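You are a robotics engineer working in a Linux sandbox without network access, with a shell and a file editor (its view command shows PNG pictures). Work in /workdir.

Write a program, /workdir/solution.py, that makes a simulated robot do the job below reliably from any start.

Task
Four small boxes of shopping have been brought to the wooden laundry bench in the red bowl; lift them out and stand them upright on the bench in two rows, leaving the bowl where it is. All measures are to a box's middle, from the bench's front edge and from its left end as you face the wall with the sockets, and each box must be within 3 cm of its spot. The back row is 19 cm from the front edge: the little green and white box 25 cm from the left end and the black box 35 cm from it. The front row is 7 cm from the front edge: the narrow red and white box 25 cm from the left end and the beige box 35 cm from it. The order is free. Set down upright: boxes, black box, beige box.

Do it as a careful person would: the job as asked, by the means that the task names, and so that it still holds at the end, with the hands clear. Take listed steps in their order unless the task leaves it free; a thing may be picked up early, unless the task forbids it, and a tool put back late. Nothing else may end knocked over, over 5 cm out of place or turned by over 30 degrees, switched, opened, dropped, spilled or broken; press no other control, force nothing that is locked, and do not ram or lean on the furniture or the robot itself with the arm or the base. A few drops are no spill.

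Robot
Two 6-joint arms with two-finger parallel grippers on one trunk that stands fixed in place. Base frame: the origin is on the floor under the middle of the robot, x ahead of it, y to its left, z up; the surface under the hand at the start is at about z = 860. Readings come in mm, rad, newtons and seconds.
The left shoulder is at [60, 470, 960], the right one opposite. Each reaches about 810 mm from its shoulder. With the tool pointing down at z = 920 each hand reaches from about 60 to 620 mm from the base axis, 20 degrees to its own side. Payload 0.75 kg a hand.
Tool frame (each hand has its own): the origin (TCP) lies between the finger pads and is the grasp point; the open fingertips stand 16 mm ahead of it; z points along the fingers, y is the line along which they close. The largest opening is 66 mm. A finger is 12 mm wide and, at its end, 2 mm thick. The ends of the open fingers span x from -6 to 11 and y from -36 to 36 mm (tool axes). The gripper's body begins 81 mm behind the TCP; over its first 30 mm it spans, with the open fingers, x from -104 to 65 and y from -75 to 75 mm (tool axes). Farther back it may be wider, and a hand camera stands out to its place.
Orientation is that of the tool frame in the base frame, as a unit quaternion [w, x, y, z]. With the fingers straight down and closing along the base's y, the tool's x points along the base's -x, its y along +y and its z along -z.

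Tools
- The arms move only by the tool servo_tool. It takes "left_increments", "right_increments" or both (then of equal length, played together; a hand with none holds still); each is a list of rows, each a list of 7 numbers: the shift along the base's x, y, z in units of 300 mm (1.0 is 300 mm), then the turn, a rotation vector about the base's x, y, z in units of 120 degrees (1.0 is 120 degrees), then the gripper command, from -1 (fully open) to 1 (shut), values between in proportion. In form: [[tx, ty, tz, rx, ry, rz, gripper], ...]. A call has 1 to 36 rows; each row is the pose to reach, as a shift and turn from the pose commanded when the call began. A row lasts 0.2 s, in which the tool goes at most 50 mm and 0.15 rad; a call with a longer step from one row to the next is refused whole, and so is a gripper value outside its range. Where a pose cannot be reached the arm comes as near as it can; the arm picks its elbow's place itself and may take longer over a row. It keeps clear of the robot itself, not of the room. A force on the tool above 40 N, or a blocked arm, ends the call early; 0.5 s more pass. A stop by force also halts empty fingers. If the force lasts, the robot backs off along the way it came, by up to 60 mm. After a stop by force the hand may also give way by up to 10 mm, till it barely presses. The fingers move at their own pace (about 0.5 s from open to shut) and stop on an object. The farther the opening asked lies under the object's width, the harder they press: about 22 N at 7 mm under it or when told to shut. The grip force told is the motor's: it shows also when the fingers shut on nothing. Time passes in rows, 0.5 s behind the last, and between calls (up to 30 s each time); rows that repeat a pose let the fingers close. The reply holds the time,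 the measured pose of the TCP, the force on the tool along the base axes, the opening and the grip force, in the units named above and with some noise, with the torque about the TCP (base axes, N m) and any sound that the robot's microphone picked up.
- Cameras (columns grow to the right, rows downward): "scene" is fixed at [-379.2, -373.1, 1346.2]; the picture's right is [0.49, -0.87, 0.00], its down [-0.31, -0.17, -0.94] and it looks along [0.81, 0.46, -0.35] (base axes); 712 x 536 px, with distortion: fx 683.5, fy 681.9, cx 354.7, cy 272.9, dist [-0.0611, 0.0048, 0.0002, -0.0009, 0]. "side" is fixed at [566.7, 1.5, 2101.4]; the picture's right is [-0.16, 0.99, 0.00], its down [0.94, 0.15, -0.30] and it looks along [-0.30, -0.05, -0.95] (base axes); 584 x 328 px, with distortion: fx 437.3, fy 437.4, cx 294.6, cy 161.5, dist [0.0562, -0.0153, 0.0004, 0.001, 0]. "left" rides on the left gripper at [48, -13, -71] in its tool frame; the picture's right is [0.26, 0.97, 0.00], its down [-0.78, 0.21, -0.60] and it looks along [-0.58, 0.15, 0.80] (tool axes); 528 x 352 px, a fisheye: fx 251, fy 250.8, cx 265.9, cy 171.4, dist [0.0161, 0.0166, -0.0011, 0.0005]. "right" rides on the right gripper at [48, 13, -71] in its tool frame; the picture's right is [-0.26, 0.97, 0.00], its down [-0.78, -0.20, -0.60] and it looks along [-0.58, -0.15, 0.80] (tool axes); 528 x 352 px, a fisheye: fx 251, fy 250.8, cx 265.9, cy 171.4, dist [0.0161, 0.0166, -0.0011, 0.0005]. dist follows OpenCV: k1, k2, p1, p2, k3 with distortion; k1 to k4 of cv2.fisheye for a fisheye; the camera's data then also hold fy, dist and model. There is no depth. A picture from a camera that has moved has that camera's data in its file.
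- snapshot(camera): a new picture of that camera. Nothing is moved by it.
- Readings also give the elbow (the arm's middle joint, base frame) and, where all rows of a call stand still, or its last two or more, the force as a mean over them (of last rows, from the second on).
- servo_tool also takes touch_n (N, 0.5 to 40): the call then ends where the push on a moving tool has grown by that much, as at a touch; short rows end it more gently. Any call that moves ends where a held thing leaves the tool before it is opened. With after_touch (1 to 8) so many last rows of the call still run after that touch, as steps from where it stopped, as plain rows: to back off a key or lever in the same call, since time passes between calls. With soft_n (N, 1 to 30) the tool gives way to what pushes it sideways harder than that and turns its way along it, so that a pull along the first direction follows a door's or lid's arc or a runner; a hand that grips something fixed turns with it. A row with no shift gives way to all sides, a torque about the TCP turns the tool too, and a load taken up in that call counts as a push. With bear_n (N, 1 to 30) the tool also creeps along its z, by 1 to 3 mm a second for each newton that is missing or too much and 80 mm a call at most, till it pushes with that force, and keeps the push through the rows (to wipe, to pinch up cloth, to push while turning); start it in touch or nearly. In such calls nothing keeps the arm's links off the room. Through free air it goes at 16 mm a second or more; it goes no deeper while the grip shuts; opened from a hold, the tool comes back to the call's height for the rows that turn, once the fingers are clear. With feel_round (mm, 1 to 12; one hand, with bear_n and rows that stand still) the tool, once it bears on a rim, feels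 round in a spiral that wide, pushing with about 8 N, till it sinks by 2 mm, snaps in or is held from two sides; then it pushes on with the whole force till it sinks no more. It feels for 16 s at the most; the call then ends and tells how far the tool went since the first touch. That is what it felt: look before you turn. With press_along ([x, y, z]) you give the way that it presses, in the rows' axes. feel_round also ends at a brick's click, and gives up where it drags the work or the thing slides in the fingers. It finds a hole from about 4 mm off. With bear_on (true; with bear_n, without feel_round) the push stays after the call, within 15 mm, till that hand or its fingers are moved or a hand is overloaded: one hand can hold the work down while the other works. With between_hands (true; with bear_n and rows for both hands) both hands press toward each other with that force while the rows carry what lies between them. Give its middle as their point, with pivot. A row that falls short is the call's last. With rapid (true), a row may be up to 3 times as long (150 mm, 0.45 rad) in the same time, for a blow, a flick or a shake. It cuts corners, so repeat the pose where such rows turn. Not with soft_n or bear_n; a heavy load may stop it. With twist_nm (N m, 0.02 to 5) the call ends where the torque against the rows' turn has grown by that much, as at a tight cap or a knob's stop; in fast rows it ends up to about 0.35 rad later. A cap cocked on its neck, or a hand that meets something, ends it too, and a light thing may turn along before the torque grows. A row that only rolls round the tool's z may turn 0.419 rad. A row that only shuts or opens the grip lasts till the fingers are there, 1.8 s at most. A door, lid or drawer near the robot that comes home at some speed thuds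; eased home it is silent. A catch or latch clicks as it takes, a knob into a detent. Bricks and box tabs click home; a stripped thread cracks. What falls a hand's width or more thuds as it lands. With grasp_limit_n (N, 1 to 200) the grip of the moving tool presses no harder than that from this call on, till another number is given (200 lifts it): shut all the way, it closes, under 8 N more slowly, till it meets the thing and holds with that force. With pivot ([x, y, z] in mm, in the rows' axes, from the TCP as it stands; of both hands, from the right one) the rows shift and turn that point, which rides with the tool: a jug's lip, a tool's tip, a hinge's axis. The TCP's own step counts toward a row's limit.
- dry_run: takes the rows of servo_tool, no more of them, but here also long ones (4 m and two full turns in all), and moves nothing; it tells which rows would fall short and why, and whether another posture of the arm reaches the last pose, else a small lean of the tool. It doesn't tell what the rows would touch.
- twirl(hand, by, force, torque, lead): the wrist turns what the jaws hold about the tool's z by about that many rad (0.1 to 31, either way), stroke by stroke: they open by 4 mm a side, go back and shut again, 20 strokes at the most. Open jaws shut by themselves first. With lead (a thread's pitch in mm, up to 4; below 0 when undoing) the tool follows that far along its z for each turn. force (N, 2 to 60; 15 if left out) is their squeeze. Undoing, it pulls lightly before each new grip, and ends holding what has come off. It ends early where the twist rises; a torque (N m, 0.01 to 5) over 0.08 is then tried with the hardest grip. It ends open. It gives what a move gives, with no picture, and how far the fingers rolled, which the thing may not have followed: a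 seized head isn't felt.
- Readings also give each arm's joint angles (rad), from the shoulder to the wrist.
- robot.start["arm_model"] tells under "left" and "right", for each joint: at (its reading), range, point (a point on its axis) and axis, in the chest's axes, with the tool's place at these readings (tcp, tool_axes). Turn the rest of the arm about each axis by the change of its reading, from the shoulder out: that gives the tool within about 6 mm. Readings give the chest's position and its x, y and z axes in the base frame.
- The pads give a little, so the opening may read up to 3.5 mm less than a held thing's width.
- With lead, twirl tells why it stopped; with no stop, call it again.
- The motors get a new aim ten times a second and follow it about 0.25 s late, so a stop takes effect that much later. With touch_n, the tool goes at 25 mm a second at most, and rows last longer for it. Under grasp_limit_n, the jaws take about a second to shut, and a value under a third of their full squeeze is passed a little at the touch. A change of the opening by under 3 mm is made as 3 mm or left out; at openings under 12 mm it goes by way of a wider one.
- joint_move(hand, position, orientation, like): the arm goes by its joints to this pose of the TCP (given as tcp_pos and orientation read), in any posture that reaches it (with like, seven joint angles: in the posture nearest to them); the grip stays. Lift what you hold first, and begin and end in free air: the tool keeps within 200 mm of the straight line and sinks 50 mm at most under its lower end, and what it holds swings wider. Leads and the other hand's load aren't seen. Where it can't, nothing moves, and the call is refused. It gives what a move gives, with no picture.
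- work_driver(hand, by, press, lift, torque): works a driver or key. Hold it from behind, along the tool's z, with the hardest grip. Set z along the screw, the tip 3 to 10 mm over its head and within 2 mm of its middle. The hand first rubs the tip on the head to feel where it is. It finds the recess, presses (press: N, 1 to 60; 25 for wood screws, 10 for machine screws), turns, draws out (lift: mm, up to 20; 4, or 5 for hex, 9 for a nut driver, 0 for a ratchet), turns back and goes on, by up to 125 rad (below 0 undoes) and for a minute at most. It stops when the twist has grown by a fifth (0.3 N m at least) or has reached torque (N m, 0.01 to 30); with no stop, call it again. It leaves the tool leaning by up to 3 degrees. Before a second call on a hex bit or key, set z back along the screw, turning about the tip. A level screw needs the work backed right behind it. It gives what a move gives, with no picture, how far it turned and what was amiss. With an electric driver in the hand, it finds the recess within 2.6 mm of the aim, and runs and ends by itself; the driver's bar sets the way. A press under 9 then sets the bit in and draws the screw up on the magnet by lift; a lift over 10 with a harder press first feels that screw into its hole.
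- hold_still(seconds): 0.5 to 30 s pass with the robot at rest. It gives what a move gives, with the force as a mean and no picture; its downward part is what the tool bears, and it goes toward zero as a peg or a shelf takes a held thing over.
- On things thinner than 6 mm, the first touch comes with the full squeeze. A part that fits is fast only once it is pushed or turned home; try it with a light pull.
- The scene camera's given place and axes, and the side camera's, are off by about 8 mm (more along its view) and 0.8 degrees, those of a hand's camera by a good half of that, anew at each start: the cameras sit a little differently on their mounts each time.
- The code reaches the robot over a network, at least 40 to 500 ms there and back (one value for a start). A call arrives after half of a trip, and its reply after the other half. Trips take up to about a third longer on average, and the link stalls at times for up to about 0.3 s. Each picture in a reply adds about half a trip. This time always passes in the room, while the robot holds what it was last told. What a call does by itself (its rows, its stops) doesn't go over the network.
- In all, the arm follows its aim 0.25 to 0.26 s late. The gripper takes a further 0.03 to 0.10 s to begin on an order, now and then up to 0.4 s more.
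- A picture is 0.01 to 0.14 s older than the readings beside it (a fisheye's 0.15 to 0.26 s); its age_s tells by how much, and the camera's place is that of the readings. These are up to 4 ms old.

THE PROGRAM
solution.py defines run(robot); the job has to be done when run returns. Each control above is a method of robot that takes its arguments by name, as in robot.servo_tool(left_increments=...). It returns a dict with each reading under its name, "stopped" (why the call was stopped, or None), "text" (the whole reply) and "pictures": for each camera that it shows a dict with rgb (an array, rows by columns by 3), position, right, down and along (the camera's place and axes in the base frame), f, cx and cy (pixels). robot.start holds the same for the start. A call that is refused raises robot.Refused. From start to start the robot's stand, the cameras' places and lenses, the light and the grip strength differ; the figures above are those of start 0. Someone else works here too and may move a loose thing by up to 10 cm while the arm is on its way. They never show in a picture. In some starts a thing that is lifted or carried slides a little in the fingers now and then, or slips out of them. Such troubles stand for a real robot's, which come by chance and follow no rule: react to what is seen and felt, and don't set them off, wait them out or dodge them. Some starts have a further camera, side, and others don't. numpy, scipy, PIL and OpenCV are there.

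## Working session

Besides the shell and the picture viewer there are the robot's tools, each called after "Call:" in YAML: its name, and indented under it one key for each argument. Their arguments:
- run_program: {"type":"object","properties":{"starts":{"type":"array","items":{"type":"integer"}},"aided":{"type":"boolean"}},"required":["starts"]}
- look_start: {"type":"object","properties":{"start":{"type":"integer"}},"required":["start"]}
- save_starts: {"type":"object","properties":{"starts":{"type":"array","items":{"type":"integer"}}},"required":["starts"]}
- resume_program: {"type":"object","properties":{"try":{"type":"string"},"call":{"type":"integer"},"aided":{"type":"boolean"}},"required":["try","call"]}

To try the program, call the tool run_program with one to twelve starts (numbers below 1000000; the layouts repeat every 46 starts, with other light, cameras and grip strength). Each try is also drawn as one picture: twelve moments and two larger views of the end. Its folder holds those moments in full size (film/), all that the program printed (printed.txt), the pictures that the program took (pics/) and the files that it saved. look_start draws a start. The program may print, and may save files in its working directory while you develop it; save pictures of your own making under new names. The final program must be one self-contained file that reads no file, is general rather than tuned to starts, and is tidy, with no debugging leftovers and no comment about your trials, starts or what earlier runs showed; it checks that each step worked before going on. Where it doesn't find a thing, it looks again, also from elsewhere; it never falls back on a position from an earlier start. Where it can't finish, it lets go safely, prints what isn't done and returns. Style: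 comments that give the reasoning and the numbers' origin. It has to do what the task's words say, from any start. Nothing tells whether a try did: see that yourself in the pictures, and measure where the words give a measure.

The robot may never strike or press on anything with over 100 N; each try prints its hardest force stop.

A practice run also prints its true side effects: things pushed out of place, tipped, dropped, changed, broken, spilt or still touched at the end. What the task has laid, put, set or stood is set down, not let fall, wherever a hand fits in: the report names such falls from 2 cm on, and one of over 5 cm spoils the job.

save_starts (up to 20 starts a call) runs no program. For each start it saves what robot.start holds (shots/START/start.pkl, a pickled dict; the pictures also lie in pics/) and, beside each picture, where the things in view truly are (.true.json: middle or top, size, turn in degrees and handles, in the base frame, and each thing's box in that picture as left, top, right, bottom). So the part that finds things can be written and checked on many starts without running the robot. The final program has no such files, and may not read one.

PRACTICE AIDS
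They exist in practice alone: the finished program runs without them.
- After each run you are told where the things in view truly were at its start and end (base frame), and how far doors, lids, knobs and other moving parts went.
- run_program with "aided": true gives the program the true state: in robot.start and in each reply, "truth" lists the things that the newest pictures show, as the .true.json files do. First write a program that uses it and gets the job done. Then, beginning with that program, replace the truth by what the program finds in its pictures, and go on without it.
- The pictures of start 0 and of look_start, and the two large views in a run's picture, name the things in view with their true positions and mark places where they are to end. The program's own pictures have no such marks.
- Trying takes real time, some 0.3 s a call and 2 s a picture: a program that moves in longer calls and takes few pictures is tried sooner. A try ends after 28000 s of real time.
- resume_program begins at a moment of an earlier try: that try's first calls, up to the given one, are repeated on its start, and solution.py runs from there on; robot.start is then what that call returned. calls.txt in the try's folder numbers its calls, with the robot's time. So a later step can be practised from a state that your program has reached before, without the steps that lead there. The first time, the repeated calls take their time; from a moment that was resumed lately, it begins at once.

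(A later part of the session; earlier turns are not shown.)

```bash
cd /workdir; cat src/e_plan.py
```

```text
# ---------------------------------------------------------------- planning

AMPLE_ROOM = 22.0        # more clearance than this is no better: the arm's errors are smaller
LEAST_ROOM = 6.0         # no move is made with less
TRAVEL_Z = RIM_Z + 55    # the TCP's height for an empty hand, well over the rim
SAG = 20.0               # how much lower than planned a box may hang from an outstretched arm
BACK_OFF = 75.0          # a hand comes and goes along its fingers over this length


def holds_for(box, frame):
    """Places for the TCP in a box that rests at frame: (place in the box's frame, penalty)."""
    up, height = frame[2, :3], box.height(frame)
    if abs(up[2]) > 0.7:
        # The pads stay above the box's middle, so that it hangs straight; deep grips hold best.
        return [((0, 0, np.sign(up[2]) * (box.size[2] / 2 - depth)), max(35 - depth, 0) ** 2 / 40)
                for depth in np.array([0.15, 0.26, 0.37]) * box.size[2]]
    # A lying box is best taken toward its top end, with the fingertips clear of the ground.
    return [(up * max(0.08 * height, 20 - height / 2) + [0, 0, part * box.size[2]], penalty)
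            for part, penalty in ((0.2, 0), (0, 3), (-0.25, 5), (0.35, 5))]


def grips_for(box, frame):
    """Ways to pinch a box that rests at frame: (tool in the box's frame, opening, penalty)."""
    # To give a box a quarter turn, the hand leans one way to take it and the other to leave it.
    leans = range(-15, 45, 5) if frame[2, 2] > 0.9 else range(-60, 65, 10)
    for axis, sign in itertools.product((0, 1), (1, -1)):
        closing = sign * frame[:3, axis]
        if box.size[axis] > OPEN - 12 or abs(closing[2]) > 0.6:
            continue
        for lean, (place, penalty) in itertools.product(leans, holds_for(box, frame)):
            axes = hand_axes(np.arctan2(-closing[0], closing[1]), np.radians(lean))
            axes = Rotation.align_vectors(closing, axes[:, 1])[0].as_matrix() @ axes
            # A slight lean shows the camera two faces; a narrow side leaves the fingers more play.
            penalty += (lean - 15) ** 2 * 0.005 + (box.size[axis] - box.size[0]) * 0.12
            yield pose(place, frame[:3, :3].T @ axes), min(OPEN, box.size[axis] + 26), penalty


def way_out(linkage, tools):
    """For each pose at a box, the path of the open hand from it up to the travelling height."""
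    clear = backed(tools, BACK_OFF)
    rise = np.maximum(TRAVEL_Z - clear[..., 2, 3], 0)
    path = [backed(tools, distance) for distance in np.linspace(0, BACK_OFF, 4)]
    path += [raised(clear, part * rise) for part in (0.2, 0.4, 0.6, 0.8, 1)]
    return linkage.leant_in(np.array(path))


@contextlib.contextmanager
def supposing(box, frame):
    """For a while, take the box to be at this frame, or nowhere."""
    kept, box.frame = box.frame, frame
    try:
        yield
    finally:
        box.frame = kept


def way_across(world, linkage, box, grip, start, place):
    """The lowest clear path that carries a box from start to place, and its clearance."""
    best = None, -np.inf
    for lift in (45, 80, 115, 145, 170, 195):
        level = BENCH_Z + lift + max(box.height(start), box.height(place)) / 2
        frames = between([start, raised(start, max(level - start[2, 3], 0)),
                          raised(place, level - place[2, 3]), place])
        tools = linkage.leant_in(frames @ grip)
        if not linkage.reaches(tools).all():
            continue
        frames = tools @ inverse(grip)
        load = np.minimum(world.box_room(box, frames), world.box_room(box, raised(frames, -SAG)))
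        # A box may start out close to a neighbour or the bowl's wall; while it goes
        # straight up it only has to come no closer.
        rising = np.linalg.norm(frames[:, :2, 3] - start[:2, 3], axis=1) < 3
        load[rising & (load > min(load[0], 2) - 3)] = AMPLE_ROOM
        with supposing(box, None):
            room = min(load.min(), linkage.room(world, tools, box.size[0]).min())
        if room > best[1] + 1:
            best = tools, room
        if room >= AMPLE_ROOM:
            break
    return best


def coming_room(world, linkage, box, tools, opening):
    """The clearance of an open hand that comes to each pose at a box; -inf if too little."""
    # A nearly straight arm is less sure of its place: count that as lost room.
    room = 10 + (linkage.reach - np.linalg.norm(linkage.stretch(tools), axis=1)) / 2
    room = np.minimum(room, AMPLE_ROOM) * linkage.reaches(tools) * (tools[:, 2, 2] < -0.4)
    fit = np.flatnonzero(room >= LEAST_ROOM)
    for poses in way_out(linkage, tools[fit]) if len(fit) else ():
        still = room[fit] >= LEAST_ROOM
        if still.any():
            found = linkage.room(world, poses[still], opening, box) * linkage.reaches(poses[still])
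            room[fit[still]] = np.minimum(room[fit[still]], found)
    return np.where(room >= LEAST_ROOM, room, -np.inf)


def merits(world, linkage, box, start, places):
    """The grips that fit at start, and the merit of each for going to each of the places."""
    grips, table = [], []
    spin = np.linalg.norm(twist_to(places, start)[:, 3:], axis=1)
    for grip, opening, penalty in grips_for(box, start):
        with supposing(box, start):
            taking = coming_room(world, linkage, box, start[None] @ grip, opening)[0]
        if np.isfinite(taking):
            with supposing(box, None):
                setting = coming_room(world, linkage, box, places @ grip, opening)
            grips.append((grip, opening, penalty))
            flatness = 25 * (1 + (places @ grip)[:, 2, 2]) ** 2      # a flat hand sags the most
            table.append(np.minimum(taking, setting) - penalty - spin - flatness)
    return grips, np.reshape(table, (len(grips), len(places)))


class Transfer:
    """One arm takes a box by one grip (the tool's pose in the box's frame) and sets it down.

    Its merit is its clearance, less penalties that count a poor grip as so many mm of it.
    """

    def __init__(self, linkage, grip, opening, penalty, place, merit=0.0):
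        self.linkage, self.grip, self.opening, self.penalty = linkage, grip, opening, penalty
        self.place, self.merit = place, merit

    def room(self, world, box):
        """The least clearance in coming, carrying and going."""
        linkage = self.linkage
        rooms = [AMPLE_ROOM, way_across(world, linkage, box, self.grip, box.frame, self.place)[1]]
        for frame in (box.frame, self.place):
            path = way_out(linkage, frame @ self.grip)
            with supposing(box, frame):
                rooms += list(linkage.room(world, path, self.opening, box) * linkage.reaches(path))
        return min(rooms)


class Tipping(Transfer):
    """Rolls up a box that lies on a labelled face, and is too wide there for the fingers.

    Pressed just inside an upper edge and drawn outward, a box turns over the edge below.
    Friction holds it so for the first 30 degrees; a brisk push down then flips it past its balance.
    """
    HOVER = 8.0          # the grip is a pose so far over the one that presses

    def __init__(self, linkage, box, outward, lean):
        up, thickness = np.array([np.sign(box.frame[2, 0]), 0, 0]), box.size[0]
        edge = (outward - up) * box.size / 2
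        self.rolls = pose(edge, turn(np.outer(np.radians([0, 30, 60, 90]), np.cross(up, outward))))
        self.rolls = self.rolls @ pose(-edge)
        # Both fingertips stand across the edge, and bear on their inner corners once the box
        # has begun to turn.  The hand leans a little outward, out of the rising box's way.
        x, y, _ = box.frame[:3, :3] @ -outward
        axes = box.frame[:3, :3].T @ hand_axes(np.arctan2(y, x), np.radians(lean))
        pressed = (outward + up) * box.size / 2 - outward * thickness / 7
        grip = pose(pressed + self.HOVER * up - axes @ TIP_FAR, axes)
        # The hand's two moves, in the box's frame.
        self.draw, self.push = outward * thickness / 2, outward * thickness / 5 - up * (thickness - 8)
        # On its head a box has yet to be turned twice, and the flip onto an end is the less sure.
        penalty = 3 * abs(outward[2]) + 6 * max(outward[2], 0) + abs(lean - 15) / 2
        super().__init__(linkage, grip, 30, penalty, box.frame @ self.rolls[-1])

    def room(self, world, box):
        frames = box.frame @ self.rolls
        load = world.box_room(box, frames)
        back, left, _ = carry(inverse(world.bench.frame), frames[-1:, :3, 3])[0]
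        if load.min() < min(load[0], 2) - 3 or min(back, -left) < 20:
            return -np.inf           # it would meet something, or come to the bench's brink
        tools = box.frame @ pose([np.zeros(3), self.draw, self.draw + self.push]) @ self.grip
        rooms = []
        for frame, tool in zip(frames[[0, 1, 3]], tools):
            with supposing(box, frame):
                rooms.append(coming_room(world, self.linkage, box, tool[None], self.opening)[0])
        return min(rooms)


def best_transfer(world, linkages, box, places, onward=None):
    """The best transfer to one of the places, if any; onward is the merit of going on from each."""
    if onward is not None:
        places, onward = places[np.isfinite(onward)], onward[np.isfinite(onward)]
    best, bar = None, -np.inf
    for linkage in linkages if len(places) else ():
        grips, table = merits(world, linkage, box, box.frame, places)
        if onward is not None:
            table = 0.8 * np.minimum(table, onward) + 0.2 * np.maximum(table, onward)
        # The table knows only a transfer's two ends: follow up its best entries in full.
        tried = []
        for row, column in zip(*np.unravel_index(np.argsort(-table, axis=None), table.shape)):
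            transfer = Transfer(linkage, *grips[row], places[column], table[row, column])
            if transfer.merit <= bar or len(tried) >= 10:
                break
            if len(places) > 2 and sum(apart(transfer.place, other) < 20 for other in tried) >= 2:
                continue
            tried.append(transfer.place)
            room = transfer.room(world, box)
            transfer.merit = min(transfer.merit, room - transfer.penalty)
            if room < LEAST_ROOM or transfer.merit <= bar:
                continue
            if onward is not None and box.upright():
                with supposing(box, transfer.place):
                    second = best_transfer(world, linkages, box, world.spots(box))
                transfer.merit = min(transfer.merit, second.merit + 2 if second else -np.inf)
            if transfer.merit > bar:
                best, bar = transfer, transfer.merit + 0.5
    return best


def free_places(world, linkages, box, attitudes, step):
    """Free places on the bench that the arms may reach, every so many mm and degrees."""
    x, y, yaw = grid(range(45, 240, step), range(-800, -45, step), range(-180, 180, step)).T
    frames = pose(np.c_[x, y, 0 * x], yawed(np.radians(yaw)) @ attitudes[:, None]).reshape(-1, 4, 4)
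    margins = frames[:, :2, 3] * [1, -1] - np.abs(frames[:, :2, :3]) @ box.size / 2
    frames = frames[margins.min(axis=1) > 10]        # from the front edge and the left end
    places = raised(world.bench.frame @ frames, box.height(frames) / 2)
    for linkage in linkages:
        span = np.linalg.norm(places[:, :2, 3] - linkage.shoulder[:2], axis=1)
        places = places[span < linkage.reach + linkage.hand / 2]
    places = places[world.bowl.offset(places[:, :3, 3]) > 100]
    return places[world.box_room(box, places) > AMPLE_ROOM]


def plan_standing(world, linkages, box, places):
    """The best transfer that stands the box at one of the places, to go on from there."""
    # A transfer fits as well backward, so the second one is rated from the spot.
    onward = np.vstack([merits(world, linkage, box, spot, places)[1]
                        for linkage in linkages for spot in world.spots(box)])
    # A fallen box is worth standing up even while its spot is not free.
    onward = onward.max(axis=0, initial=-np.inf if box.upright() else 0)
    return best_transfer(world, linkages, box, places, onward)


def plan_laying(world, linkages, box, attitudes):
    """The best transfer that leaves a fallen box where a hand has the room to turn it over."""
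    places, onward = [], []
    for attitude in attitudes:
        places.append(free_places(world, linkages[:1], box, attitude[None], 30))
        # That hand leans by 40 or 50 degrees over the end that is up, or is to come up.
        end = -1 if attitude[2, 2] < -0.9 else 1
        rooms = [coming_room(world, linkages[0], box, places[-1] @ grip, opening)
                 for grip, opening, _ in grips_for(box, pose(axes=attitude))
                 if -0.8 < end * grip[2, 2] < -0.6 and end * grip[2, 3] > 1]
        onward.append(np.max([np.full(len(places[-1]), -np.inf), *rooms], axis=0))
    return best_transfer(world, linkages, box, np.concatenate(places), np.concatenate(onward))


def plan_tipping(world, linkages, box):
    """The best way to roll a flat box onto one of its narrow faces, if any."""
    tippings = []
    for linkage, axis, sign, lean in itertools.product(linkages, np.eye(3)[1:], (1, -1), (5, 10, 15)):
        tipping = Tipping(linkage, box, sign * axis, lean)
        tipping.merit = tipping.room(world, box) - tipping.penalty
        tippings += [tipping] * bool(np.isfinite(tipping.merit))
    return max(tippings, key=lambda tipping: tipping.merit, default=None)


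def plan(world, linkages, box):
    """The next transfer for a box; None if there is no safe one."""
    if not any(grips_for(box, box.frame)):
        return plan_tipping(world, linkages, box)
    best = best_transfer(world, linkages, box, world.spots(box))
    if box.upright():
        # It may be handed from arm to arm.
        detours = [(plan_standing, free_places(world, linkages, box, UPRIGHT, 15))]
    else:
        # The bench is bare only on the left arm's side.
        detours = [(plan_standing, free_places(world, linkages[:1], box, UPRIGHT, 30)),
                   (plan_laying, LYING)] + [(plan_laying, HEADLONG)] * bool(box.frame[2, 2] < -0.7)
    for planner, options in detours:
        if not best or best.merit < (8 if box.upright() else -8):
            other = planner(world, linkages, box, options)
            # A further grip is worth its own risk only for clearly more merit.
            if other and (not best or other.merit > best.merit + 4):
                best = other
    return best


def plan_clearing(world, linkages, hemmed):
    """A box that is in the way of another, and a transfer that sets it aside at the left end."""
    def aside(frames):
        return (inverse(world.bench.frame) @ frames)[..., 1, 3] > -150

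    others = [box for box in world.known_boxes(hemmed) if box.upright() and not aside(box.frame)
              and world.ground(box.frame[None, :3, 3])[0] == BENCH_Z]
    with contextlib.ExitStack() as stack:
        for box in others:
            stack.enter_context(supposing(box, None))
        if not others or not plan(world, linkages, hemmed):
            return None
    for box in sorted(others, key=lambda box: apart(box.frame, hemmed.frame)):
        places = free_places(world, linkages[:1], box, UPRIGHT, 30)
        places = places[aside(places) & (apart(places, hemmed.frame) > 120)]
        if transfer := best_transfer(world, linkages, box, places):
            return box, transfer
    return None


def next_move(world, linkages, waiting):
    """One of the waiting boxes, or one in its way, and a safe transfer for it."""
    # Fallen boxes need the most room, so they come first.  As a last resort a finger may
    # press a neighbour aside: by a centimetre at its top, which no box here topples from.
    for give, box in itertools.product((0, 16), sorted(waiting, key=Box.upright)):
        world.give = give
        if transfer := plan(world, linkages, box):
            return box, transfer
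        if move := plan_clearing(world, linkages, box):
            world.boxes.sort(key=lambda other: other is move[0])     # it goes back last
            return move
    return None


def plan_landing(world, linkage, box, grip, start, place):
    """Where to set down a box that has swung in the fingers: at place, near it, or lying."""
    places = np.concatenate([place[None], free_places(world, [linkage], box, UPRIGHT, 15),
                             free_places(world, [linkage], box, LYING, 30)])
    costs = np.sqrt(apart(places, place, 60)) + 5 * (1 - places[:, 2, 2])
    table = coming_room(world, linkage, box, places @ grip, OPEN) - costs
    rated = ((way_across(world, linkage, box, grip, start, places[k])[1], k)
             for k in np.argsort(-table)[:20] if np.isfinite(table[k]))
    return next((places[k] for room, k in rated if room >= LEAST_ROOM), place)
```

```bash
cd /workdir; cat src/f_belief.py src/g_motion.py
```

```text
# ---------------------------------------------------------------- knowing where things are

# The spreads of an arm's errors.  Its pose is reckoned from the motors, so the true one
# differs by an offset in each joint (largest at the wrist), by the place of the arm's
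# foot, by the seat of the hand, and by a part that changes with posture and load.
ARM_SPREAD = np.r_[np.radians([0.7, 1.5, 2, 3, 3, 3]), [3.5] * 3, [2] * 3, [0.018] * 3,
                   [1.5] * 3, [0.011] * 3]
PASSING = slice(15, 21)
MOVED = 130.0                        # someone may move a thing by up to 10 cm
PLANAR = np.eye(6)[[0, 1, 5]]        # the twists of a thing that stays on its support


class Hand:
    """Where an arm's tool and camera truly are, given where they are read."""

    def __init__(self, side, start):
        self.side, self.linkage = side, Linkage(side, start)
        self.errors = np.zeros(len(ARM_SPREAD))
        self.looked_from = read_tool(start, side)
        picture = Picture(start["pictures"][side])
        self.read_mount = inverse(self.looked_from) @ picture.read_pose
        # The camera sits some millimetres off its given place; its view of the fingers tells how.
        fingers = finger_outline(start[side + "_width"])
        fit = Fit(3, Overlay(picture, fingers, 1, lambda u: inverse(self.read_mount) @ pose(4 * u)))
        self.mount = inverse(fit.frame) if fit.quality > 0.5 else self.read_mount

    def error_twists(self, read):
        """The tool's twist for a unit of each error, one to a column."""
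        in_hand = np.kron(np.eye(2), read[:3, :3])
        return np.hstack([self.linkage.joint_twists(read), np.eye(6, 3), in_hand, in_hand])

    def riding_twists(self, read, frame):
        """The same for a frame that rides with the tool."""
        twists = self.error_twists(read)
        twists[:3] += np.cross(twists[3:].T, frame[:3, 3] - read[:3, 3]).T
        return twists

    def true(self, read):
        return displaced(read, self.error_twists(read) @ self.errors)

    def read(self, true):
        """The reading at which the tool is truly at the given pose."""
        read = true
        for _ in range(2):
            read = displaced(true, -self.error_twists(read) @ self.errors)
        return read


def read_tool(reading, side):
    w, x, y, z = reading[side + "_orientation"]
    return pose(reading[side + "_tcp_pos"], Rotation.from_quat([x, y, z, w]).as_matrix())


def distinct(frames, count, gap):
    """The first so many frames that lie over gap from each earlier one."""
    for _ in range(count):
        if len(frames):
            yield frames[0]
            frames = frames[apart(frames, frames[0], 30) > gap]


class View:
    """A picture, with the hand that took it and the best guess at its camera's true pose."""

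    def __init__(self, hand, data, opening):
        self.hand, self.picture = hand, Picture(data)
        self.read = self.picture.read_pose @ inverse(hand.read_mount)
        mask_fingers(self.picture, inverse(hand.mount), opening)
        self.update()

    def update(self):
        self.camera = self.hand.true(self.read) @ self.hand.mount
        self.eye, self.to_camera = self.camera[:3, 3], inverse(self.camera)

    def outline(self, world, thing, frames):
        """The thing's outline, and which points of it show when it is at each frame."""
        outline = thing.outline(carry(inverse(frames), self.eye[None]).reshape(-1, 3).mean(axis=0))
        shown = outline.facing(self.to_camera @ frames)
        return outline, shown * world.in_sight(self.eye, carry(frames, outline.points), thing)

    def label_contrast(self, world, box):
        """About 1 where the label shows the box's z to point to its top, -1 if to its foot."""
        level, hue = BANDS[box.name]
        across, height = grid(np.linspace(-0.3, 0.3, 7), (level, -level, 0.28, -0.28)).T
        contrast = 0.0
        for x, y in ((1, 0), (-1, 0), (0, 1), (0, -1)):
            on_face = np.c_[x / 2 + y * across, y / 2 + x * across, height]
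            points = carry(box.frame, on_face * box.size)
            pixels = self.picture.project(carry(self.to_camera, points))
            colours = sample(self.picture.log, pixels).reshape(-1, 4, 3)
            labelled = x != 0
            if box.name == "red":
                # It is square, so only their white over and under the name tells its labels.
                labelled = (colours[:, 2:] @ [1, -1, 0]).mean(axis=0).max() < 0.5
            sight = self.eye - points.mean(axis=0)
            if labelled and sight @ box.frame[:3, :2] @ [x, y] > 0.25 * np.linalg.norm(sight):
                shows = sample(self.picture.free, pixels) * world.in_sight(self.eye, points, box)
                band, mirrored = (colours[:, :2] @ hue).T
                contrast += np.mean((band - mirrored) * shows.reshape(-1, 4)[:, :2].min(axis=1))
        return contrast


def likeliest(world, views, thing, guesses):
    """The few distinct guesses that have the thing's colour and lie best on edges."""
    patch, colours = thing.colours(guesses[0])
    if thing.frame is not None:
        guesses = guesses[apart(guesses, thing.frame) < MOVED]
    likeness = [view.picture.likeness(carry(view.to_camera @ guesses, patch), colours)
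                for view in views]
    guesses = guesses[np.max(likeness, axis=0) > 0.7]
    merit = np.zeros(len(guesses))
    for view, first in itertools.product(views, range(0, len(guesses), 1000)):
        some = guesses[first:first + 1000]
        outline, shown = view.outline(world, thing, some)
        merit[first:first + 1000] += support(view.picture, outline, view.to_camera @ some, shown, 4)
    return distinct(guesses[np.argsort(-merit)], 4, 18)


class Belief:
    """A Kalman filter over the arms' errors and the place and yaw of each thing."""

    def __init__(self, world, hands):
        self.world, self.hands = world, hands
        ends = np.cumsum([0] + [len(ARM_SPREAD)] * len(hands) + [3] * len(world.things))
        self.slots = {owner: np.arange(a, b)
                      for owner, a, b in zip([*hands, *world.things], ends, ends[1:])}
        self.cover = np.eye(ends[-1])
        for hand in hands:
            # The errors turn the tool by degrees, yet shift it by only some 5 mm.
            cover, shift = np.diag(ARM_SPREAD ** 2), hand.error_twists(hand.looked_from)[:3]
            gain = cover @ shift.T @ inverse(shift @ cover @ shift.T + 7 ** 2 * np.eye(3))
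            self.cover[np.ix_(self.slots[hand], self.slots[hand])] = cover - gain @ shift @ cover

    def tied(self, thing, frame, hand, read, spread):
        """The covariance once the thing is known only from this hand, to so many mm."""
        cover, its, own = self.cover.copy(), self.slots[thing], self.slots[hand]
        link = PLANAR @ hand.riding_twists(read, frame)
        cover[its] = link @ cover[own]
        cover[:, its] = cover[:, own] @ link.T
        cover[its, its] += np.square([spread, spread, spread / 50])
        return cover

    def put(self, box, frame, hand, read):
        """The hand has left or found the box at this frame, give or take a few mm."""
        box.frame, box.doubted, self.cover = frame, False, self.tied(box, frame, hand, read, 4)

    def age(self, view):
        """The passing part of an arm's error is forgotten over a move of some 150 mm."""
        hand, slot = view.hand, self.slots[view.hand][PASSING]
        kept = np.exp(-(apart(view.read, hand.looked_from, 200) + 10) / 150)
        hand.errors[PASSING] *= kept
        self.cover[slot] *= kept
        self.cover[:, slot] *= kept
        self.cover[slot, slot] += (1 - kept ** 2) * ARM_SPREAD[PASSING] ** 2
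        hand.looked_from = view.read

    def take_in(self, view, searching):
        """Learn from a view, and search it for any wanted things; returns what it shows plainly."""
        self.age(view)
        view.update()
        seen = []
        for thing in self.world.things:
            sighting = None
            if thing in searching and thing.wanted():
                sighting = self.search(view, thing)
            elif not thing.wanted():
                sighting = Sighting(self, view, thing, thing.frame, self.cover)
                thing.doubted = sighting.refuted()
            if sighting and sighting.good():
                self.adopt(sighting)
                view.update()
                seen += [thing] * sighting.plain()
        return seen

    def search(self, view, thing):
        """The best sighting of the thing anywhere, if there is a sure one."""
        hand, read = view.hand, view.read
        sightings = [Sighting(self, view, thing, guess, self.tied(thing, guess, hand, read, 8))
                     for guess in likeliest(self.world, [view], thing, thing.guesses(self.world))]
        return max((sighting for sighting in sightings if sighting.sure()),
                   key=lambda sighting: sighting.fit.merit(), default=None)

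    def recover(self, views, box):
        """Find a box that may have fallen over.  That takes views from several sides."""
        best, least = None, 18           # what chance edges gather stays under this merit
        for attitude in (*UPRIGHT, *LYING[:2]):
            # Left free to lean on something, an outline also fits print better: that counts less.
            for guess, (spread, worth) in itertools.product(
                    likeliest(self.world, views, box, box.guesses(self.world, attitude)),
                    (((5, 5, 0, 0, 0, 0.12), 1), ((6, 6, 5, 0.15, 0.15, 0.12), 0.7))):
                fit = Fit(6, *(Overlay(view.picture, *view.outline(self.world, box, guess),
                                       lambda u, eye=view.to_camera: eye @ displaced(guess, u * spread))
                               for view in views))
                if fit.quality > 0.5 and worth * fit.merit(0.35) > least:
                    best, least = displaced(guess, fit.deviations * spread), worth * fit.merit(0.35)
        if best is None:
            return
        self.put(box, best, views[-1].hand, views[-1].read)
        if box.tumbled or not box.upright():
            # Either end may be its top; only a plain label shows that it stands on its head.
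            contrast = sum(view.label_contrast(self.world, box) for view in views)
            box.tumbled = not (box.upright() and contrast > 0.5)
            if contrast < -0.5 * best[2, 2]:
                box.frame = best @ pose(axes=HEADLONG[0])

    def adopt(self, sighting):
        sighting.thing.frame, sighting.thing.doubted = sighting.guess, False
        change = sighting.ways @ sighting.fit.deviations
        self.cover = sighting.cover - sighting.ways @ (np.eye(6) - sighting.fit.cover) @ sighting.ways.T
        for hand in self.hands:
            hand.errors += change[self.slots[hand]]
        for thing in self.world.things:
            if thing.frame is not None:
                thing.frame = displaced(thing.frame, change[self.slots[thing]] @ PLANAR)


class Sighting:
    """A thing's outline fitted to a view, starting from a guess at its frame."""

    def __init__(self, belief, view, thing, guess, cover):
        self.thing, self.guess, self.cover = thing, guess, cover
        hand, own, its = view.hand, belief.slots[view.hand], belief.slots[thing]
        twists = hand.error_twists(view.read)
        # How each unknown moves the thing in the camera's eye; from that, the six
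        # independent ways in which the belief may be off and have it show here.
        effect = np.zeros((6, len(cover)))
        effect[:, own], effect[:, its] = -hand.riding_twists(view.read, guess), PLANAR.T
        self.ways = cover @ effect.T @ inverse(np.linalg.cholesky(effect @ cover @ effect.T)).T

        def frames_at(deviations):
            change = deviations @ self.ways.T
            tools = displaced(view.read, (hand.errors + change[..., own]) @ twists.T)
            return inverse(tools @ hand.mount) @ displaced(guess, change[..., its] @ PLANAR)

        self.fit = Fit(6, Overlay(view.picture, *view.outline(belief.world, thing, guess), frames_at))
        patch, colours = thing.colours(guess)
        self.likeness = view.picture.likeness(carry(self.fit.frame, patch), colours)
        # A top that is seen nearly edge-on shows only gloss, or what lies behind it.
        sight = view.eye - carry(guess, patch).mean(axis=0)
        if sight[2] < 0.25 * np.linalg.norm(sight):
            self.likeness = 0.5

    # A true outline mostly gathers a quality of 0.6 to 0.85, a false one 0.5 at most.

    def good(self):
        """Enough to learn from, where the thing is expected."""
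        least = 0.45 if self.likeness > 0.3 else 0.6         # gloss may hide the colour
        return (self.fit.points >= 10 and self.fit.quality > least
                and np.linalg.norm(self.fit.deviations) < 5.5)

    def plain(self):
        """Enough to confirm that the thing stands where it is expected."""
        # Dark edges in shade are faint; there the right colour makes up for it.
        return bool(self.good() and self.fit.points >= 16
                    and (self.fit.quality > 0.5 or self.likeness > 0.85))

    def sure(self):
        """Enough to find the thing where it was not expected."""
        return (self.good() and self.fit.points >= 20
                and self.fit.quality > 0.56 and self.likeness > 0.75)

    def refuted(self):
        """The thing ought to show, and does not."""
        return self.fit.points >= self.thing.telling and self.fit.quality < 0.33


def seen_in_hand(picture, mount, box, held, down):
    """A held box's frame in the tool's, from a picture; down is in the tool's frame too."""
    to_camera = inverse(mount)

    def fitted(guess):
        # Between the pads it is free only along x and z, and about y.
        spread = np.array([3, 0.7, 4, 0.015, 0.06, 0.015])
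        return Fit(6, Overlay(picture, box.edges, box.edges.facing(to_camera @ guess),
                              lambda u: to_camera @ displaced(np.eye(4), u * spread) @ guess))

    best, par = fitted(held), 0.45       # so near the camera, chance edges are strong as well
    if best.quality < 0.62:
        # It may have swung and sunk to anywhere that leaves some of it between the pads:
        # the best of a coarse grid of such poses are each tried again on a fine one.
        guesses = held[None]
        for shifts, swings, blur in ((range(-44, 45, 4), range(-54, 55, 6), 5),
                                     ((-2, 0, 2), (-3, 0, 3), 2)):
            steps = grid(shifts, [0], shifts, [0], np.radians(swings), [0])
            guesses = displaced(guesses[:300, None], steps).reshape(-1, 4, 4)
            tips = carry(inverse(guesses), np.array([[3, 0, 13.0]]))[:, 0]
            guesses = guesses[(rounded_distance(tips, box.size / 2) < 5)
                              & ((guesses - held)[:, :3, 3] @ down > -5)]
            frames = to_camera @ guesses
            merit = support(picture, box.edges, frames, box.edges.facing(frames), blur, par)
            guesses = guesses[np.argsort(-merit)]
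        rival = max(map(fitted, distinct(guesses, 5, 10)), key=lambda fit: fit.merit(par))
        if rival.merit(par) > max(best.merit(par), 0) + 3:
            best = rival
    return mount @ best.frame if best.points >= 12 and best.quality > par else held


# ---------------------------------------------------------------- moving

GRIP_N = 12              # holds these light boxes with a wide margin, and dents no carton


class Stopped(Exception):
    """A step did not go as it should; the argument says how."""


class Blocked(Stopped):
    """A move cannot be made, or the robot stopped it for the force that it read."""


class Arm(Hand):
    """Moves one arm; its methods take true poses of the tool."""

    def __init__(self, robot, side):
        super().__init__(side, robot.start)
        self.robot, self.reading = robot, robot.start
        self.command = self.measured()
        self.opening = OPEN

    def measured(self):
        return read_tool(self.reading, self.side)

    def tool(self):
        return self.true(self.measured())

    def width(self):
        return self.reading[self.side + "_width"]

    def view(self):
        data = self.robot.snapshot(camera=self.side)["pictures"][self.side]
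        return View(self, data, self.width())

    def play(self, commands, step, rest=2):
        """Send the commands, at most step mm to a row, and rest there so many rows."""
        # The straighter the arm, the larger the force that its friction and haste read as.
        slack = self.linkage.reach - np.linalg.norm(self.linkage.stretch(np.array(commands)), axis=1)
        rows = between([self.command, *commands], min(step, 15 + slack.min() / 4), 0.12)[1:]
        rows = np.concatenate([rows, np.repeat(rows[-1:], rest, axis=0)])
        for part in np.array_split(rows, len(rows) // 36 + 1):
            # The servo's units are 300 mm and 120 degrees; its gripper runs from 1 (shut) to -1.
            twists = twist_to(part, self.command) / np.repeat([300, np.radians(120)], 3)
            increments = np.c_[twists, np.full(len(part), 1 - 2 * self.opening / OPEN)]
            try:
                self.reading = self.robot.servo_tool(
                    **{self.side + "_increments": increments.tolist()}, grasp_limit_n=GRIP_N)
            except self.robot.Refused as reason:
                raise Blocked(f"a move of the {self.side} arm was refused: {reason}") from reason
            self.command = part[-1]
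            if self.reading["stopped"] or "out of reach" in self.reading["text"]:
                # After either, the robot counts the next rows from where the tool has got to.
                self.command = self.measured()
                if "left the tool" in (self.reading["stopped"] or ""):
                    raise Stopped(f"a box slipped out of the {self.side} hand")
                if self.reading["stopped"]:
                    raise Blocked(f"the {self.side} arm was {self.reading['stopped']}")
                return

    def follow(self, path, step=20):
        """Go along a path; the lead that the command has over the soft arm fades out."""
        for tries_left in (2, 1, 0):
            lead = twist_to(self.command, self.measured())
            fading = np.maximum(1 - np.arange(1, len(path) + 1)[:, None] / min(len(path), 5), 0)
            reads = displaced(np.array([self.read(tool) for tool in path]), fading * lead)
            try:
                return self.play(self.linkage.leant_in(reads, spare=5), step)
            except Blocked:
                # Friction alone can read as the 40 N that stop a move: try the rest slowly.
                if not tries_left:
                    raise
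                path, step = path[np.argmin(apart(path, self.tool(), 100)):], 7

    def step_to(self, tool):
        """Make a short move from where the tool is read, which makes up for sag and friction."""
        miss = twist_to(self.read(tool), self.measured())
        command = displaced(self.command, miss)
        # Sag and friction take up to 25 mm and 4 degrees; a longer lead would press on something.
        lead = twist_to(command, self.read(tool))
        for part, most in ((lead[:3], 32), (lead[3:], 0.11)):
            part *= min(1, most / np.linalg.norm(part))
        self.play([self.linkage.leant_in(displaced(self.read(tool), lead), spare=5)], 10)

    def grip(self, opening):
        """Open or shut the fingers; under a force limit they take about a second."""
        self.opening = opening
        self.play([self.command], 10, rest=6)

    def travel(self, tool):
        """Take the empty hand up to the travelling height, across, and down to the pose."""
        for _ in range(2):
            here = self.tool()
            ends = [raised(end, max(TRAVEL_Z - end[2, 3], 0)) for end in (here, tool)]
            path = self.linkage.leant_in(between([here, *ends, tool], 30, 0.11))
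            if not self.linkage.reaches(path[1:]).all():
                # The short way round would take the wrist past a stop: go by its middle.
                middle = (ends[0][:3, 3] + ends[1][:3, 3]) / 2
                dx, dy, _ = middle - self.linkage.shoulder
                ends.insert(1, pose(middle, hand_axes(np.arctan2(dy, dx), 0.2)))
                path = self.linkage.leant_in(between([here, *ends, tool], 30, 0.11))
            self.follow(path[1:], 40)
            if apart(self.tool(), tool) < 30:
                return
        raise Stopped(f"the {self.side} hand did not get to where it was sent")

    def withdraw(self, distance):
        """Draw the open hand back along its fingers."""
        here = self.tool()
        self.follow(self.linkage.leant_in(between([here, backed(here, distance)]))[1:])


def viewpoint(target, distance, yaw, slant):
    """The tool's pose from which its camera sees target at this slant from the vertical."""
    # The camera rides at (48, -71) in the tool's x and z.  A sight line 18 degrees off the
    # fingers' direction passes midway between their tips and the picture's upper edge.
    off = np.radians(18)
    axes = hand_axes(np.radians(yaw), np.radians(slant) - off)
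    sight = np.array([-np.sin(off), 0, np.cos(off)])
    return pose(np.asarray(target) - axes @ (np.array([48, 0, -71]) + distance * sight), axes)
```

```bash
cd /workdir; cat src/h_job.py; cat dev/exp4.py dev/why.py dev/dropper3.py dev/logger.py
```

```text
# ---------------------------------------------------------------- doing the job

ON_SPOT = 13.0           # of the 30 mm allowed, the rest is left for errors of measurement
NEAR = 52.0              # backed off this far, the fingertips are still clear of a box's top


class Job:
    def __init__(self, robot):
        self.world = World()
        self.left, self.right = self.arms = [Arm(robot, side) for side in ("left", "right")]
        self.belief = Belief(self.world, self.arms)

    # ---- looking

    def look(self, arm):
        return self.belief.take_in(arm.view(), searching=())

    def view_of(self, arm, target, distance, yaw, slant=0):
        """A view of a place from as near that slant as the arm manages; None if from none."""
        for tried in sorted((4, 12, 20, 30, 40), key=lambda other: abs(other - slant)):
            tool = viewpoint(target, distance, yaw, tried)
            if arm.linkage.reaches(tool[None])[0] and self.has_room(arm, tool):
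                self.make_way_for(arm)
                arm.travel(tool)
                return arm.view()
        return None

    def look_at(self, arm, target, distance, yaw, searching=()):
        """Look at a place from steeply above; returns what is seen."""
        view = self.view_of(arm, target, distance, yaw)
        return self.belief.take_in(view, searching) if view else []

    def has_room(self, arm, tool):
        if self.world.bowl.wanted() or self.world.bench.wanted():
            # The way down is known to be free only over the bare end of the bench.
            return tool[2, 3] > RIM_Z + 40 or arm is self.left
        return arm.linkage.room(self.world, tool[None], arm.opening)[0] > AMPLE_ROOM

    def make_way_for(self, arm):
        """The other hand waits high up before its own shoulder, clear of the work."""
        other = self.left if arm is self.right else self.right
        x, y, _ = other.linkage.shoulder
        rest = pose((x + 250, 0.9 * y, TRAVEL_Z + 40), hand_axes(0, 0.1))
        if apart(other.tool(), rest) > 50:
            other.travel(rest)

    def find_bench(self):
        bench = self.world.bench
        for y, yaw in itertools.product((260, 380, 140, 500), (0, -50)):
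            if bench not in self.look_at(self.left, (290, y, BENCH_Z), 340, yaw, [bench]):
                continue
            # From other heights and sides a tilt of the hand can be told from a shift.
            inside = carry(bench.frame, np.array([[75.0, -75, 0]]))[0]
            if sum(bench in self.look_at(self.left, inside, distance, turned)
                   for distance, turned in ((200, -75), (200, 30), (320, -40))) >= 2:
                return
            bench.frame = None
        raise Stopped("the bench's corner was not found")

    def find_bowl(self):
        bowl = self.world.bowl
        for y, yaw in itertools.product((-200, -340, -60), (0, 50)):
            if bowl not in self.look_at(self.right, (350, y, RIM_Z - 50), 290, yaw, [bowl]):
                continue
            middle = bowl.frame[:3, 3] + [0, 0, 100]
            if sum(bowl in self.look_at(self.right, middle, distance, turned, self.world.boxes)
                   for distance, turned in ((280, 0), (250, 50), (250, 90))) >= 2:
                return
            for thing in (bowl, *self.world.boxes):
                thing.frame = None
        raise Stopped("the bowl was not found")

    def survey(self, place):
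        """Look at a place from above and, for the labels, aslant; search it for wanted boxes."""
        arm, inward = (self.left, -1) if place[1] > 0 else (self.right, 1)
        views = []
        for yaw, slant in ((-30, 30), (20, 4), (80, 30), (50, 20), (-5, 20), (110, 12)):
            if len(views) < 3 and (view := self.view_of(arm, place, 260, inward * yaw, slant)):
                self.belief.take_in(view, searching=())
                views.append(view)
        for box in self.world.boxes:
            if box.wanted() and len(views) > 1:
                self.belief.recover(views, box)

    def find_boxes(self):
        """Look for the boxes that are wanted: where they last were, then everywhere."""
        for box in self.world.known_boxes():
            if box.doubted:
                self.survey(box.frame[:3, 3])
            if box.doubted:
                box.frame = None
        rows = carry(self.world.bench.frame, grid([130], (-300, -420, -150), [40]))
        for place in (self.world.bowl.frame[:3, 3] + [0, 0, 60], *rows):
            if any(box.wanted() for box in self.world.boxes):
                self.survey(place)

    # ---- handling

    def left_over(self):
        """The boxes that are not known to have been stood on their spots."""
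        return [box for box in self.world.boxes
                if box.wanted() or not (box.set_down and box.upright())
                or apart(box.frame, self.world.spots(box)[0]) > ON_SPOT]

    def check_way(self, arm, box, transfer, must_see):
        """Look on the way to a box, and stop if it or what is round it has been moved."""
        if box not in self.look(arm) and must_see:
            box.doubted = True
        for thing in self.world.things:
            if thing.doubted and thing.frame is not None:
                raise Stopped(f"{thing} is not where it was")
        if transfer.room(self.world, box) < LEAST_ROOM - 3:
            raise Stopped(f"there is too little room at {box}")

    def reach_for(self, arm, box, transfer):
        """Bring the open fingers round the box, looking again at each stage."""
        arm.opening = transfer.opening
        arm.travel(way_out(arm.linkage, box.frame @ transfer.grip)[-1])
        self.check_way(arm, box, transfer, must_see=False)
        hover = arm.linkage.leant_in(backed(box.frame @ transfer.grip, BACK_OFF))
        arm.follow(between([arm.tool(), hover])[1:])
        self.check_way(arm, box, transfer, must_see=True)
        for distance in (64, NEAR):
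            arm.step_to(backed(box.frame @ transfer.grip, distance))
        for _ in range(5):
            self.check_way(arm, box, transfer, must_see=True)
            aim = backed(box.frame @ transfer.grip, NEAR)
            miss = twist_to(arm.tool(), aim).reshape(2, 3) @ aim[:3, :3]
            # The narrowest play is 8 mm a side; a twist about the fingers uses it up too.
            if abs(miss[0, 1]) + 15 * abs(miss[1, 2]) < 3.5 and abs(miss[0, 0]) < 7:
                break
            arm.step_to(aim)
        else:
            raise Stopped(f"the fingers did not line up with {box}")
        for distance in (36, 18, 0, 0):
            if apart(arm.tool(), box.frame @ transfer.grip) > 6:
                arm.step_to(backed(box.frame @ transfer.grip, distance))
        self.look(arm)
        if box.doubted or apart(arm.tool(), box.frame @ transfer.grip) > 12:
            raise Stopped(f"the fingers did not get round {box}")

    def pinch(self, arm, box):
        """Shut the fingers on the box; returns its frame in the tool's."""
        held = inverse(arm.tool()) @ box.frame
        box.doubted, box.set_down = True, False      # till it is seen to stand again
        arm.grip(0)
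        # The pads centre the box between them and square it to their faces.
        held = squared(held, [0, 1, 0])
        held[1, 3] = 0
        self.check_hold(arm, box, held)
        return held

    def check_hold(self, arm, box, held):
        # The pads give a little, so the opening reads up to 3.5 mm under the box's width.
        if not -6 < arm.width() - np.abs(held[1, :3]) @ box.size < 4:
            raise Stopped(f"{box} is not in the fingers")

    def look_at_load(self, arm, box, held):
        """The box's frame in the tool's, as it is now: it may have slid or swung."""
        self.check_hold(arm, box, held)
        return seen_in_hand(arm.view().picture, arm.mount, box, held, -arm.tool()[2, :3])

    def carry_to(self, arm, box, held, place):
        """Lift the box and take it to just over the place; returns how it is held, and the place."""
        for leg in range(5):
            path, _ = way_across(self.world, arm.linkage, box, inverse(held), arm.tool() @ held, place)
            if path is None:
                raise Blocked(f"there is no way on with {box}")
            # The first leg ends at the top of the lift, the others 28 mm over the place.
            heights = (path @ held)[:, 2, 3]
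            high = np.flatnonzero(heights > min(heights.max() - 3, place[2, 3] + 28))
            arm.follow(path[1:(high[-1] if leg else np.argmax(heights > heights.max() - 3)) + 1])
            before, held = held, self.look_at_load(arm, box, held)
            frame = arm.tool() @ held
            rest = self.world.settled(box, frame)
            if apart(held, before) > 16 and apart(frame, rest, 50) < 12:
                return held, rest        # it has slid down till it rests: grip it anew
            if not leg and rounded_distance(inverse(held)[:3, 3], box.size / 2) > 0:
                # It hangs by the fingertips: put it back, and as it hangs if it will stay up so.
                place = box.frame
                if min(frame[2, 2], place[2, 2]) > 0.96:
                    over = (box.height(frame) - box.height(place)) / 2
                    return held, raised(pose(place[:3, 3], frame[:3, :3]), over)
            if apart(held, before, 70) > 16:
                place = plan_landing(self.world, arm.linkage, box, inverse(held), frame, place)
            elif leg:
                break
        return held, place

    def set_down(self, arm, box, held, place):
        """Set the held box down at the place, let go and draw back."""
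        over = (arm.tool() @ held)[2, 3] - place[2, 3]
        # The last step goes a little too deep, so that the box is not let fall.
        for height in (22, 12, 4, -3, -3, -3):
            with contextlib.suppress(Blocked):       # by the bench, or by friction alone
                arm.step_to(raised(place, min(height, max(over, 4))) @ inverse(held))
            frame = arm.tool() @ held
            if height < 0 and frame[2, 3] - place[2, 3] < 5:
                break
        self.check_hold(arm, box, held)
        arm.grip(min(OPEN, arm.width() + 28))
        box.set_down = True
        self.belief.put(box, self.world.settled(box, frame), arm, arm.measured())
        arm.withdraw(BACK_OFF)
        # A box that had fallen is looked over once more, to be sure of its top end.
        box.doubted = box not in self.look(arm) or box.tumbled

    def deliver(self, arm, box, held, goal):
        """Set the held box down at its goal; failing that where it came from, or right below."""
        for place in (goal, box.frame):
            try:
                held, place = self.carry_to(arm, box, held, place)
                break
            except Blocked as reason:
                print(f"Turning back with {box}: {reason}.")
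                held = self.look_at_load(arm, box, held)
                place = self.world.settled(box, arm.tool() @ held)
        self.set_down(arm, box, held, place)

    def tip_up(self, arm, box, tipping):
        """Press on the flat box and roll it up; the fingertips are just over it."""
        for _ in range(3):
            if apart(arm.tool(), box.frame @ tipping.grip) > 2:
                arm.step_to(box.frame @ tipping.grip)
                self.check_way(arm, box, tipping, must_see=False)
        box.doubted, box.set_down = True, False      # till it is seen how it has come to rest
        draw, push = np.array([tipping.draw, tipping.push]) @ box.frame[:3, :3].T
        # The soft arm presses with about 1 N for each mm that it is sent too deep.
        arm.step_to(raised(box.frame @ tipping.grip, -tipping.HOVER - 1))
        arm.play([raised(arm.command, -4)], 4)
        # Friction makes the hand trail, so it is drawn on bit by bit till it has come far enough.
        start = arm.tool()
        for _ in range(16):
            if twist_to(arm.tool(), start)[:3] @ draw < 0.95 * draw @ draw:
                arm.play([pose(draw / 7) @ arm.command], 4, rest=0)
        arm.play([pose(push) @ arm.command], 25)
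        box.frame = tipping.place
        arm.withdraw(BACK_OFF)

    def move(self, box, transfer):
        arm = self.left if transfer.linkage is self.left.linkage else self.right
        # The bench's place gets surer with every look, and the box's goal goes with it.
        goal = inverse(self.world.bench.frame) @ transfer.place
        self.make_way_for(arm)
        try:
            self.reach_for(arm, box, transfer)
            if isinstance(transfer, Tipping):
                self.tip_up(arm, box, transfer)
            else:
                self.deliver(arm, box, self.pinch(arm, box), self.world.bench.frame @ goal)
        except Stopped as reason:
            print(f"Trying again: {reason}.")
            if arm.opening == 0:
                # What has slipped out lies somewhere under the hand.
                box.tumbled = True
                box.frame = self.world.settled(box, pose(arm.tool()[:3, 3], box.frame[:3, :3]))
            arm.grip(transfer.opening)
            if self.world.room(arm.tool()[None, :3, 3])[0] < 45:
                arm.withdraw(BACK_OFF)

    def check_rows(self):
        """See each box, together with the bench's edges, from two sides or more."""
        middle = carry(self.world.bench.frame, np.array([[130.0, -290, 70]]))[0]
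        seen = []
        for yaw in (-90, -30, 20):
            if not set(self.world.boxes) <= set(seen) or yaw < 0:
                seen += self.look_at(self.left, middle, 280, yaw)
        for box in self.world.boxes:
            box.doubted |= box not in seen

    def work(self):
        self.find_bench()
        second_looks = 2
        # Four boxes take up to eight transfers; twice as many again allow for mishaps.
        for _ in range(24):
            if self.world.bowl.wanted():
                self.find_bowl()
            self.find_boxes()
            waiting = [box for box in self.left_over() if not box.wanted()]
            if not self.left_over():
                self.check_rows()
                if not self.left_over():
                    return
            elif move := next_move(self.world, [arm.linkage for arm in self.arms], waiting):
                self.move(*move)
            elif second_looks:
                second_looks -= 1
                for box in waiting:
                    box.doubted = True
            else:
                raise Stopped("what is left was not found, or has no safe grip")
        raise Stopped("too many tries")


def run(robot):
    job = Job(robot)
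    try:
        job.work()
    except (Stopped, robot.Refused) as reason:
        print(f"Not done ({reason}). Not on its spot: {', '.join(map(str, job.left_over()))}.")
    else:
        print("All four boxes stand on their spots.")


# ---- development: the whole job from a resumed moment
_job_run=run
def run(robot):
    st=robot.start; st.setdefault('pictures',{})
    for s in ('left','right'): st['pictures'][s]=robot.snapshot(camera=s)['pictures'][s]
    _job_run(robot)
_NOW=[None]; _move=Job.move
def _note_move(self,box,tr):
    _NOW[0]=box.name; print('move',box.name,type(tr).__name__,tr.linkage.side,'from',box.frame[:3,3].round(),'up',box.frame[2,:3].round(2),'to',tr.place[:3,3].round(),'up',tr.place[2,:3].round(1),'merit %.0f'%tr.merit,'t',self.left.reading['time'] if tr.linkage.side=='left' else self.right.reading['time'])
    return _move(self,box,tr)
Job.move=_note_move
import sys,pickle,time
sys.path.insert(0,'/workdir/dev')
from load import *
import numpy as np
S=load('abcde')
np.set_printoptions(precision=0,suppress=True,linewidth=200)
st=pickle.load(open('shots/0/start.pkl','rb'))
L=[S.Linkage(h,st) for h in('left','right')]
def world(d,inbowl=()):
    w=S.World(); w.bench.frame=S.pose((201,330+d,860)); w.bowl.frame=S.pose((360,-250+d,860)); B={b.name:b for b in w.boxes}
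    for n,(x,y) in dict(red=(315,-160),green=(405,-160),black=(405,-250),beige=(315,-250)).items():
        b=B[n]; b.frame=S.pose((x,y+d,864+b.size[2]/2)) if n in inbowl else w.spots(b)[0]
    return w,B
def parts(w,lk,b,tool,op):
    body,fing=lk.body_balls(),S.finger_balls(op); out=[]
    for T in S.way_out(lk,tool):
        out.append([(w.room(S.carry(T,body[:,:3]))-body[:,3]).min(),(w.room(S.carry(T,fing[:,:3]),b,floor=False)-fing[:,3]).min(),lk.reaches(T[None])[0]])
    return np.min(out,axis=0)
def why(w,b,n=6):
    rows=[]
    for lk in L:
        for g,op,pen in S.grips_for(b,b.frame):
            T=b.frame@g; p=parts(w,lk,b,T,op)
            if p[2]: rows.append((min(p[:2]),lk.side,p[:2],T[:3,3],'y%.0f'%np.degrees(np.arctan2(-T[0,1],T[1,1])),'z',T[:3,2]*10,'slack %.0f'%(lk.reach-np.linalg.norm(lk.stretch(T))),S.coming_room(w,lk,b,T[None],op)[0].round()))
    for r in sorted(rows,key=lambda r:-r[0])[:n]: print('   ',*r[1:])
if __name__=='__main__':
    w,B=world(50); b=B['red']; b.frame=S.pose((276,-117,928),S.turn([0,-np.radians(33),0])@S.yawed(-.05)); print('own room',w.box_room(b,b.frame[None])); why(w,b)
    t=time.time(); m=S.next_move(w,L,[b]); print(m and (m[1].merit,w.give,m[1].place[:3,3]),time.time()-t)
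    w,B=world(0); b=B['black']
    for yaw in (48,138):
        b.frame=S.pose((439,-303,899),S.yawed(np.radians(yaw))@S.LYING[1]); print('own room',w.box_room(b,b.frame[None])); why(w,b)


# ---- development: let the wide boxes go on the way, to practise the recovery
_rng=np.random.default_rng(); _play=Arm.play; _DROPS={'red':0,str(_rng.choice(['green','beige','black'])):0}; _NOW=[None]; _move=Job.move
def _note_move(self,box,tr):
    _NOW[0]=box.name; print('move',box.name,type(tr).__name__,tr.linkage.side,'from',box.frame[:3,3].round(),'up',box.frame[2,:3].round(2),'to',tr.place[:3,3].round(),'up',tr.place[2,:3].round(1),'merit %.0f'%tr.merit,'t',self.left.reading['time'] if tr.linkage.side=='left' else self.right.reading['time'])
    return _move(self,box,tr)
Job.move=_note_move
def _drop_play(self,commands,step,rest=2):
    if self.opening==0 and len(commands)>6 and _DROPS.get(_NOW[0],9)<1 and _rng.random()<0.8:
        rows=between([self.command,*commands],20,0.12)[1:36]; k=int(_rng.integers(1,len(rows))); part=rows[:k+2]
        if part[k-1][2,3]>1040:
            _DROPS[_NOW[0]]+=1
            tw=twist_to(part,self.command)/np.repeat([300,np.radians(120)],3); g=np.ones(len(part)); g[k-1:]=1-2*min(OPEN,self.width()+8)/OPEN
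            tw[k-1:,3:]+=np.minimum(np.arange(1,len(part)-k+2),2)[:,None]*0.0
            self.reading=self.robot.servo_tool(**{self.side+'_increments':np.c_[tw,g].tolist()},grasp_limit_n=GRIP_N); self.command=part[-1]
            raise Stopped(f'test drop at {part[k-1][:3,3].round()}')
    return _play(self,commands,step,rest)
Arm.play=_drop_play


# ---- development logging
import pickle as _pickle, traceback as _tb, sys as _sys
_LOG=[]
def NOTE(tag,**k): _LOG.append(('note',tag,k))
def _slim(r):
    r=dict(r); r['pictures']={c:{**{k:v for k,v in p.items() if k!='rgb'},'png':cv2.imencode('.png',p['rgb'])[1]} for c,p in r.get('pictures',{}).items()}
    return r
class _Rec:
    def __init__(s,robot): s._r=robot; s.start=robot.start; s.Refused=robot.Refused; _LOG.append(('start',{},_slim(robot.start)))
    def __getattr__(s,n):
        f=getattr(s._r,n)
        def g(**k):
            r=f(**k); _LOG.append((n,k,_slim(r))); return r
        return g
_SIGHT=[]
def _wrap(cls,name,before=None,after=None):
    f=getattr(cls,name)
    def g(*a,**k):
        who=_sys._getframe(1).f_code.co_name
        if before: before(who,*a,**k)
        r=f(*a,**k)
        if after: after(who,r,*a,**k)
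        return r
    setattr(cls,name,g)
def _stack():
    f=_sys._getframe(2); o=[]
    while f:
        if f.f_code.co_name not in('g','<genexpr>','look','look_at','view_of','_stack'): o.append(f.f_code.co_name)
        if f.f_code.co_name in('move','work'): break
        f=f.f_back
    return '<'.join(o[:2])
_wrap(Sighting,'__init__',after=lambda who,r,s,*a:_SIGHT.append((s.thing.name,int(s.fit.points),float(s.fit.quality),float(s.likeness),float(np.linalg.norm(s.fit.deviations)),who in('search','<listcomp>'),bool(s.good()))))
def _looked(who,r,job,view,*a,**k):
    arm=view.hand
    NOTE('look',where=_stack(),side=arm.side,seen=[t.name for t in r],sight=list(_SIGHT),frames={t.name:t.frame for t in job.world.things},doubted=[t.name for t in job.world.things if t.doubted and t.frame is not None],tool=arm.tool(),mount=arm.mount,camera=arm.true(arm.looked_from)@arm.mount,errors=arm.errors.copy()); _SIGHT.clear()
_wrap(Belief,'take_in',after=_looked)
_wrap(Belief,'recover',before=lambda who,B,views,box:NOTE('search',box=box.name,frames={t.name:t.frame for t in B.world.things},cameras=[v.camera for v in views],widths=[v.hand.width() for v in views],mount=views[0].hand.mount),after=lambda who,r,B,views,box:NOTE('recover',box=box.name,frame=None if box.wanted() else box.frame,votes=[] if box.wanted() else [v.label_contrast(B.world,box) for v in views]))
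_wrap(Arm,'step_to',after=lambda who,r,arm,T:NOTE('step',where=who,side=arm.side,miss=twist_to(arm.tool(),T),local=(twist_to(arm.tool(),T).reshape(2,3)@T[:3,:3]).ravel(),lead=twist_to(arm.command,arm.measured())))
_wrap(Job,'move',before=lambda who,job,box,tr:NOTE('transfer',box=box.name,side=tr.linkage.side,room=tr.room(job.world,box),take=box.frame@tr.grip,put=tr.place@tr.grip))
_wrap(Job,'look_at_load',after=lambda who,r,job,arm,box,held,*a:NOTE('hand',box=box.name,side=arm.side,before=held,after=r,tool=arm.tool(),mount=arm.mount,width=arm.width()))
_wrap(Stopped,'__init__',after=lambda who,r,s,*a:NOTE('stopped',why=str(a),where=who))
_run=run
def run(robot):
    try: _run(_Rec(robot))
    except Exception: print(_tb.format_exc())
    finally: _pickle.dump(_LOG,open('log.pkl','wb'))
```

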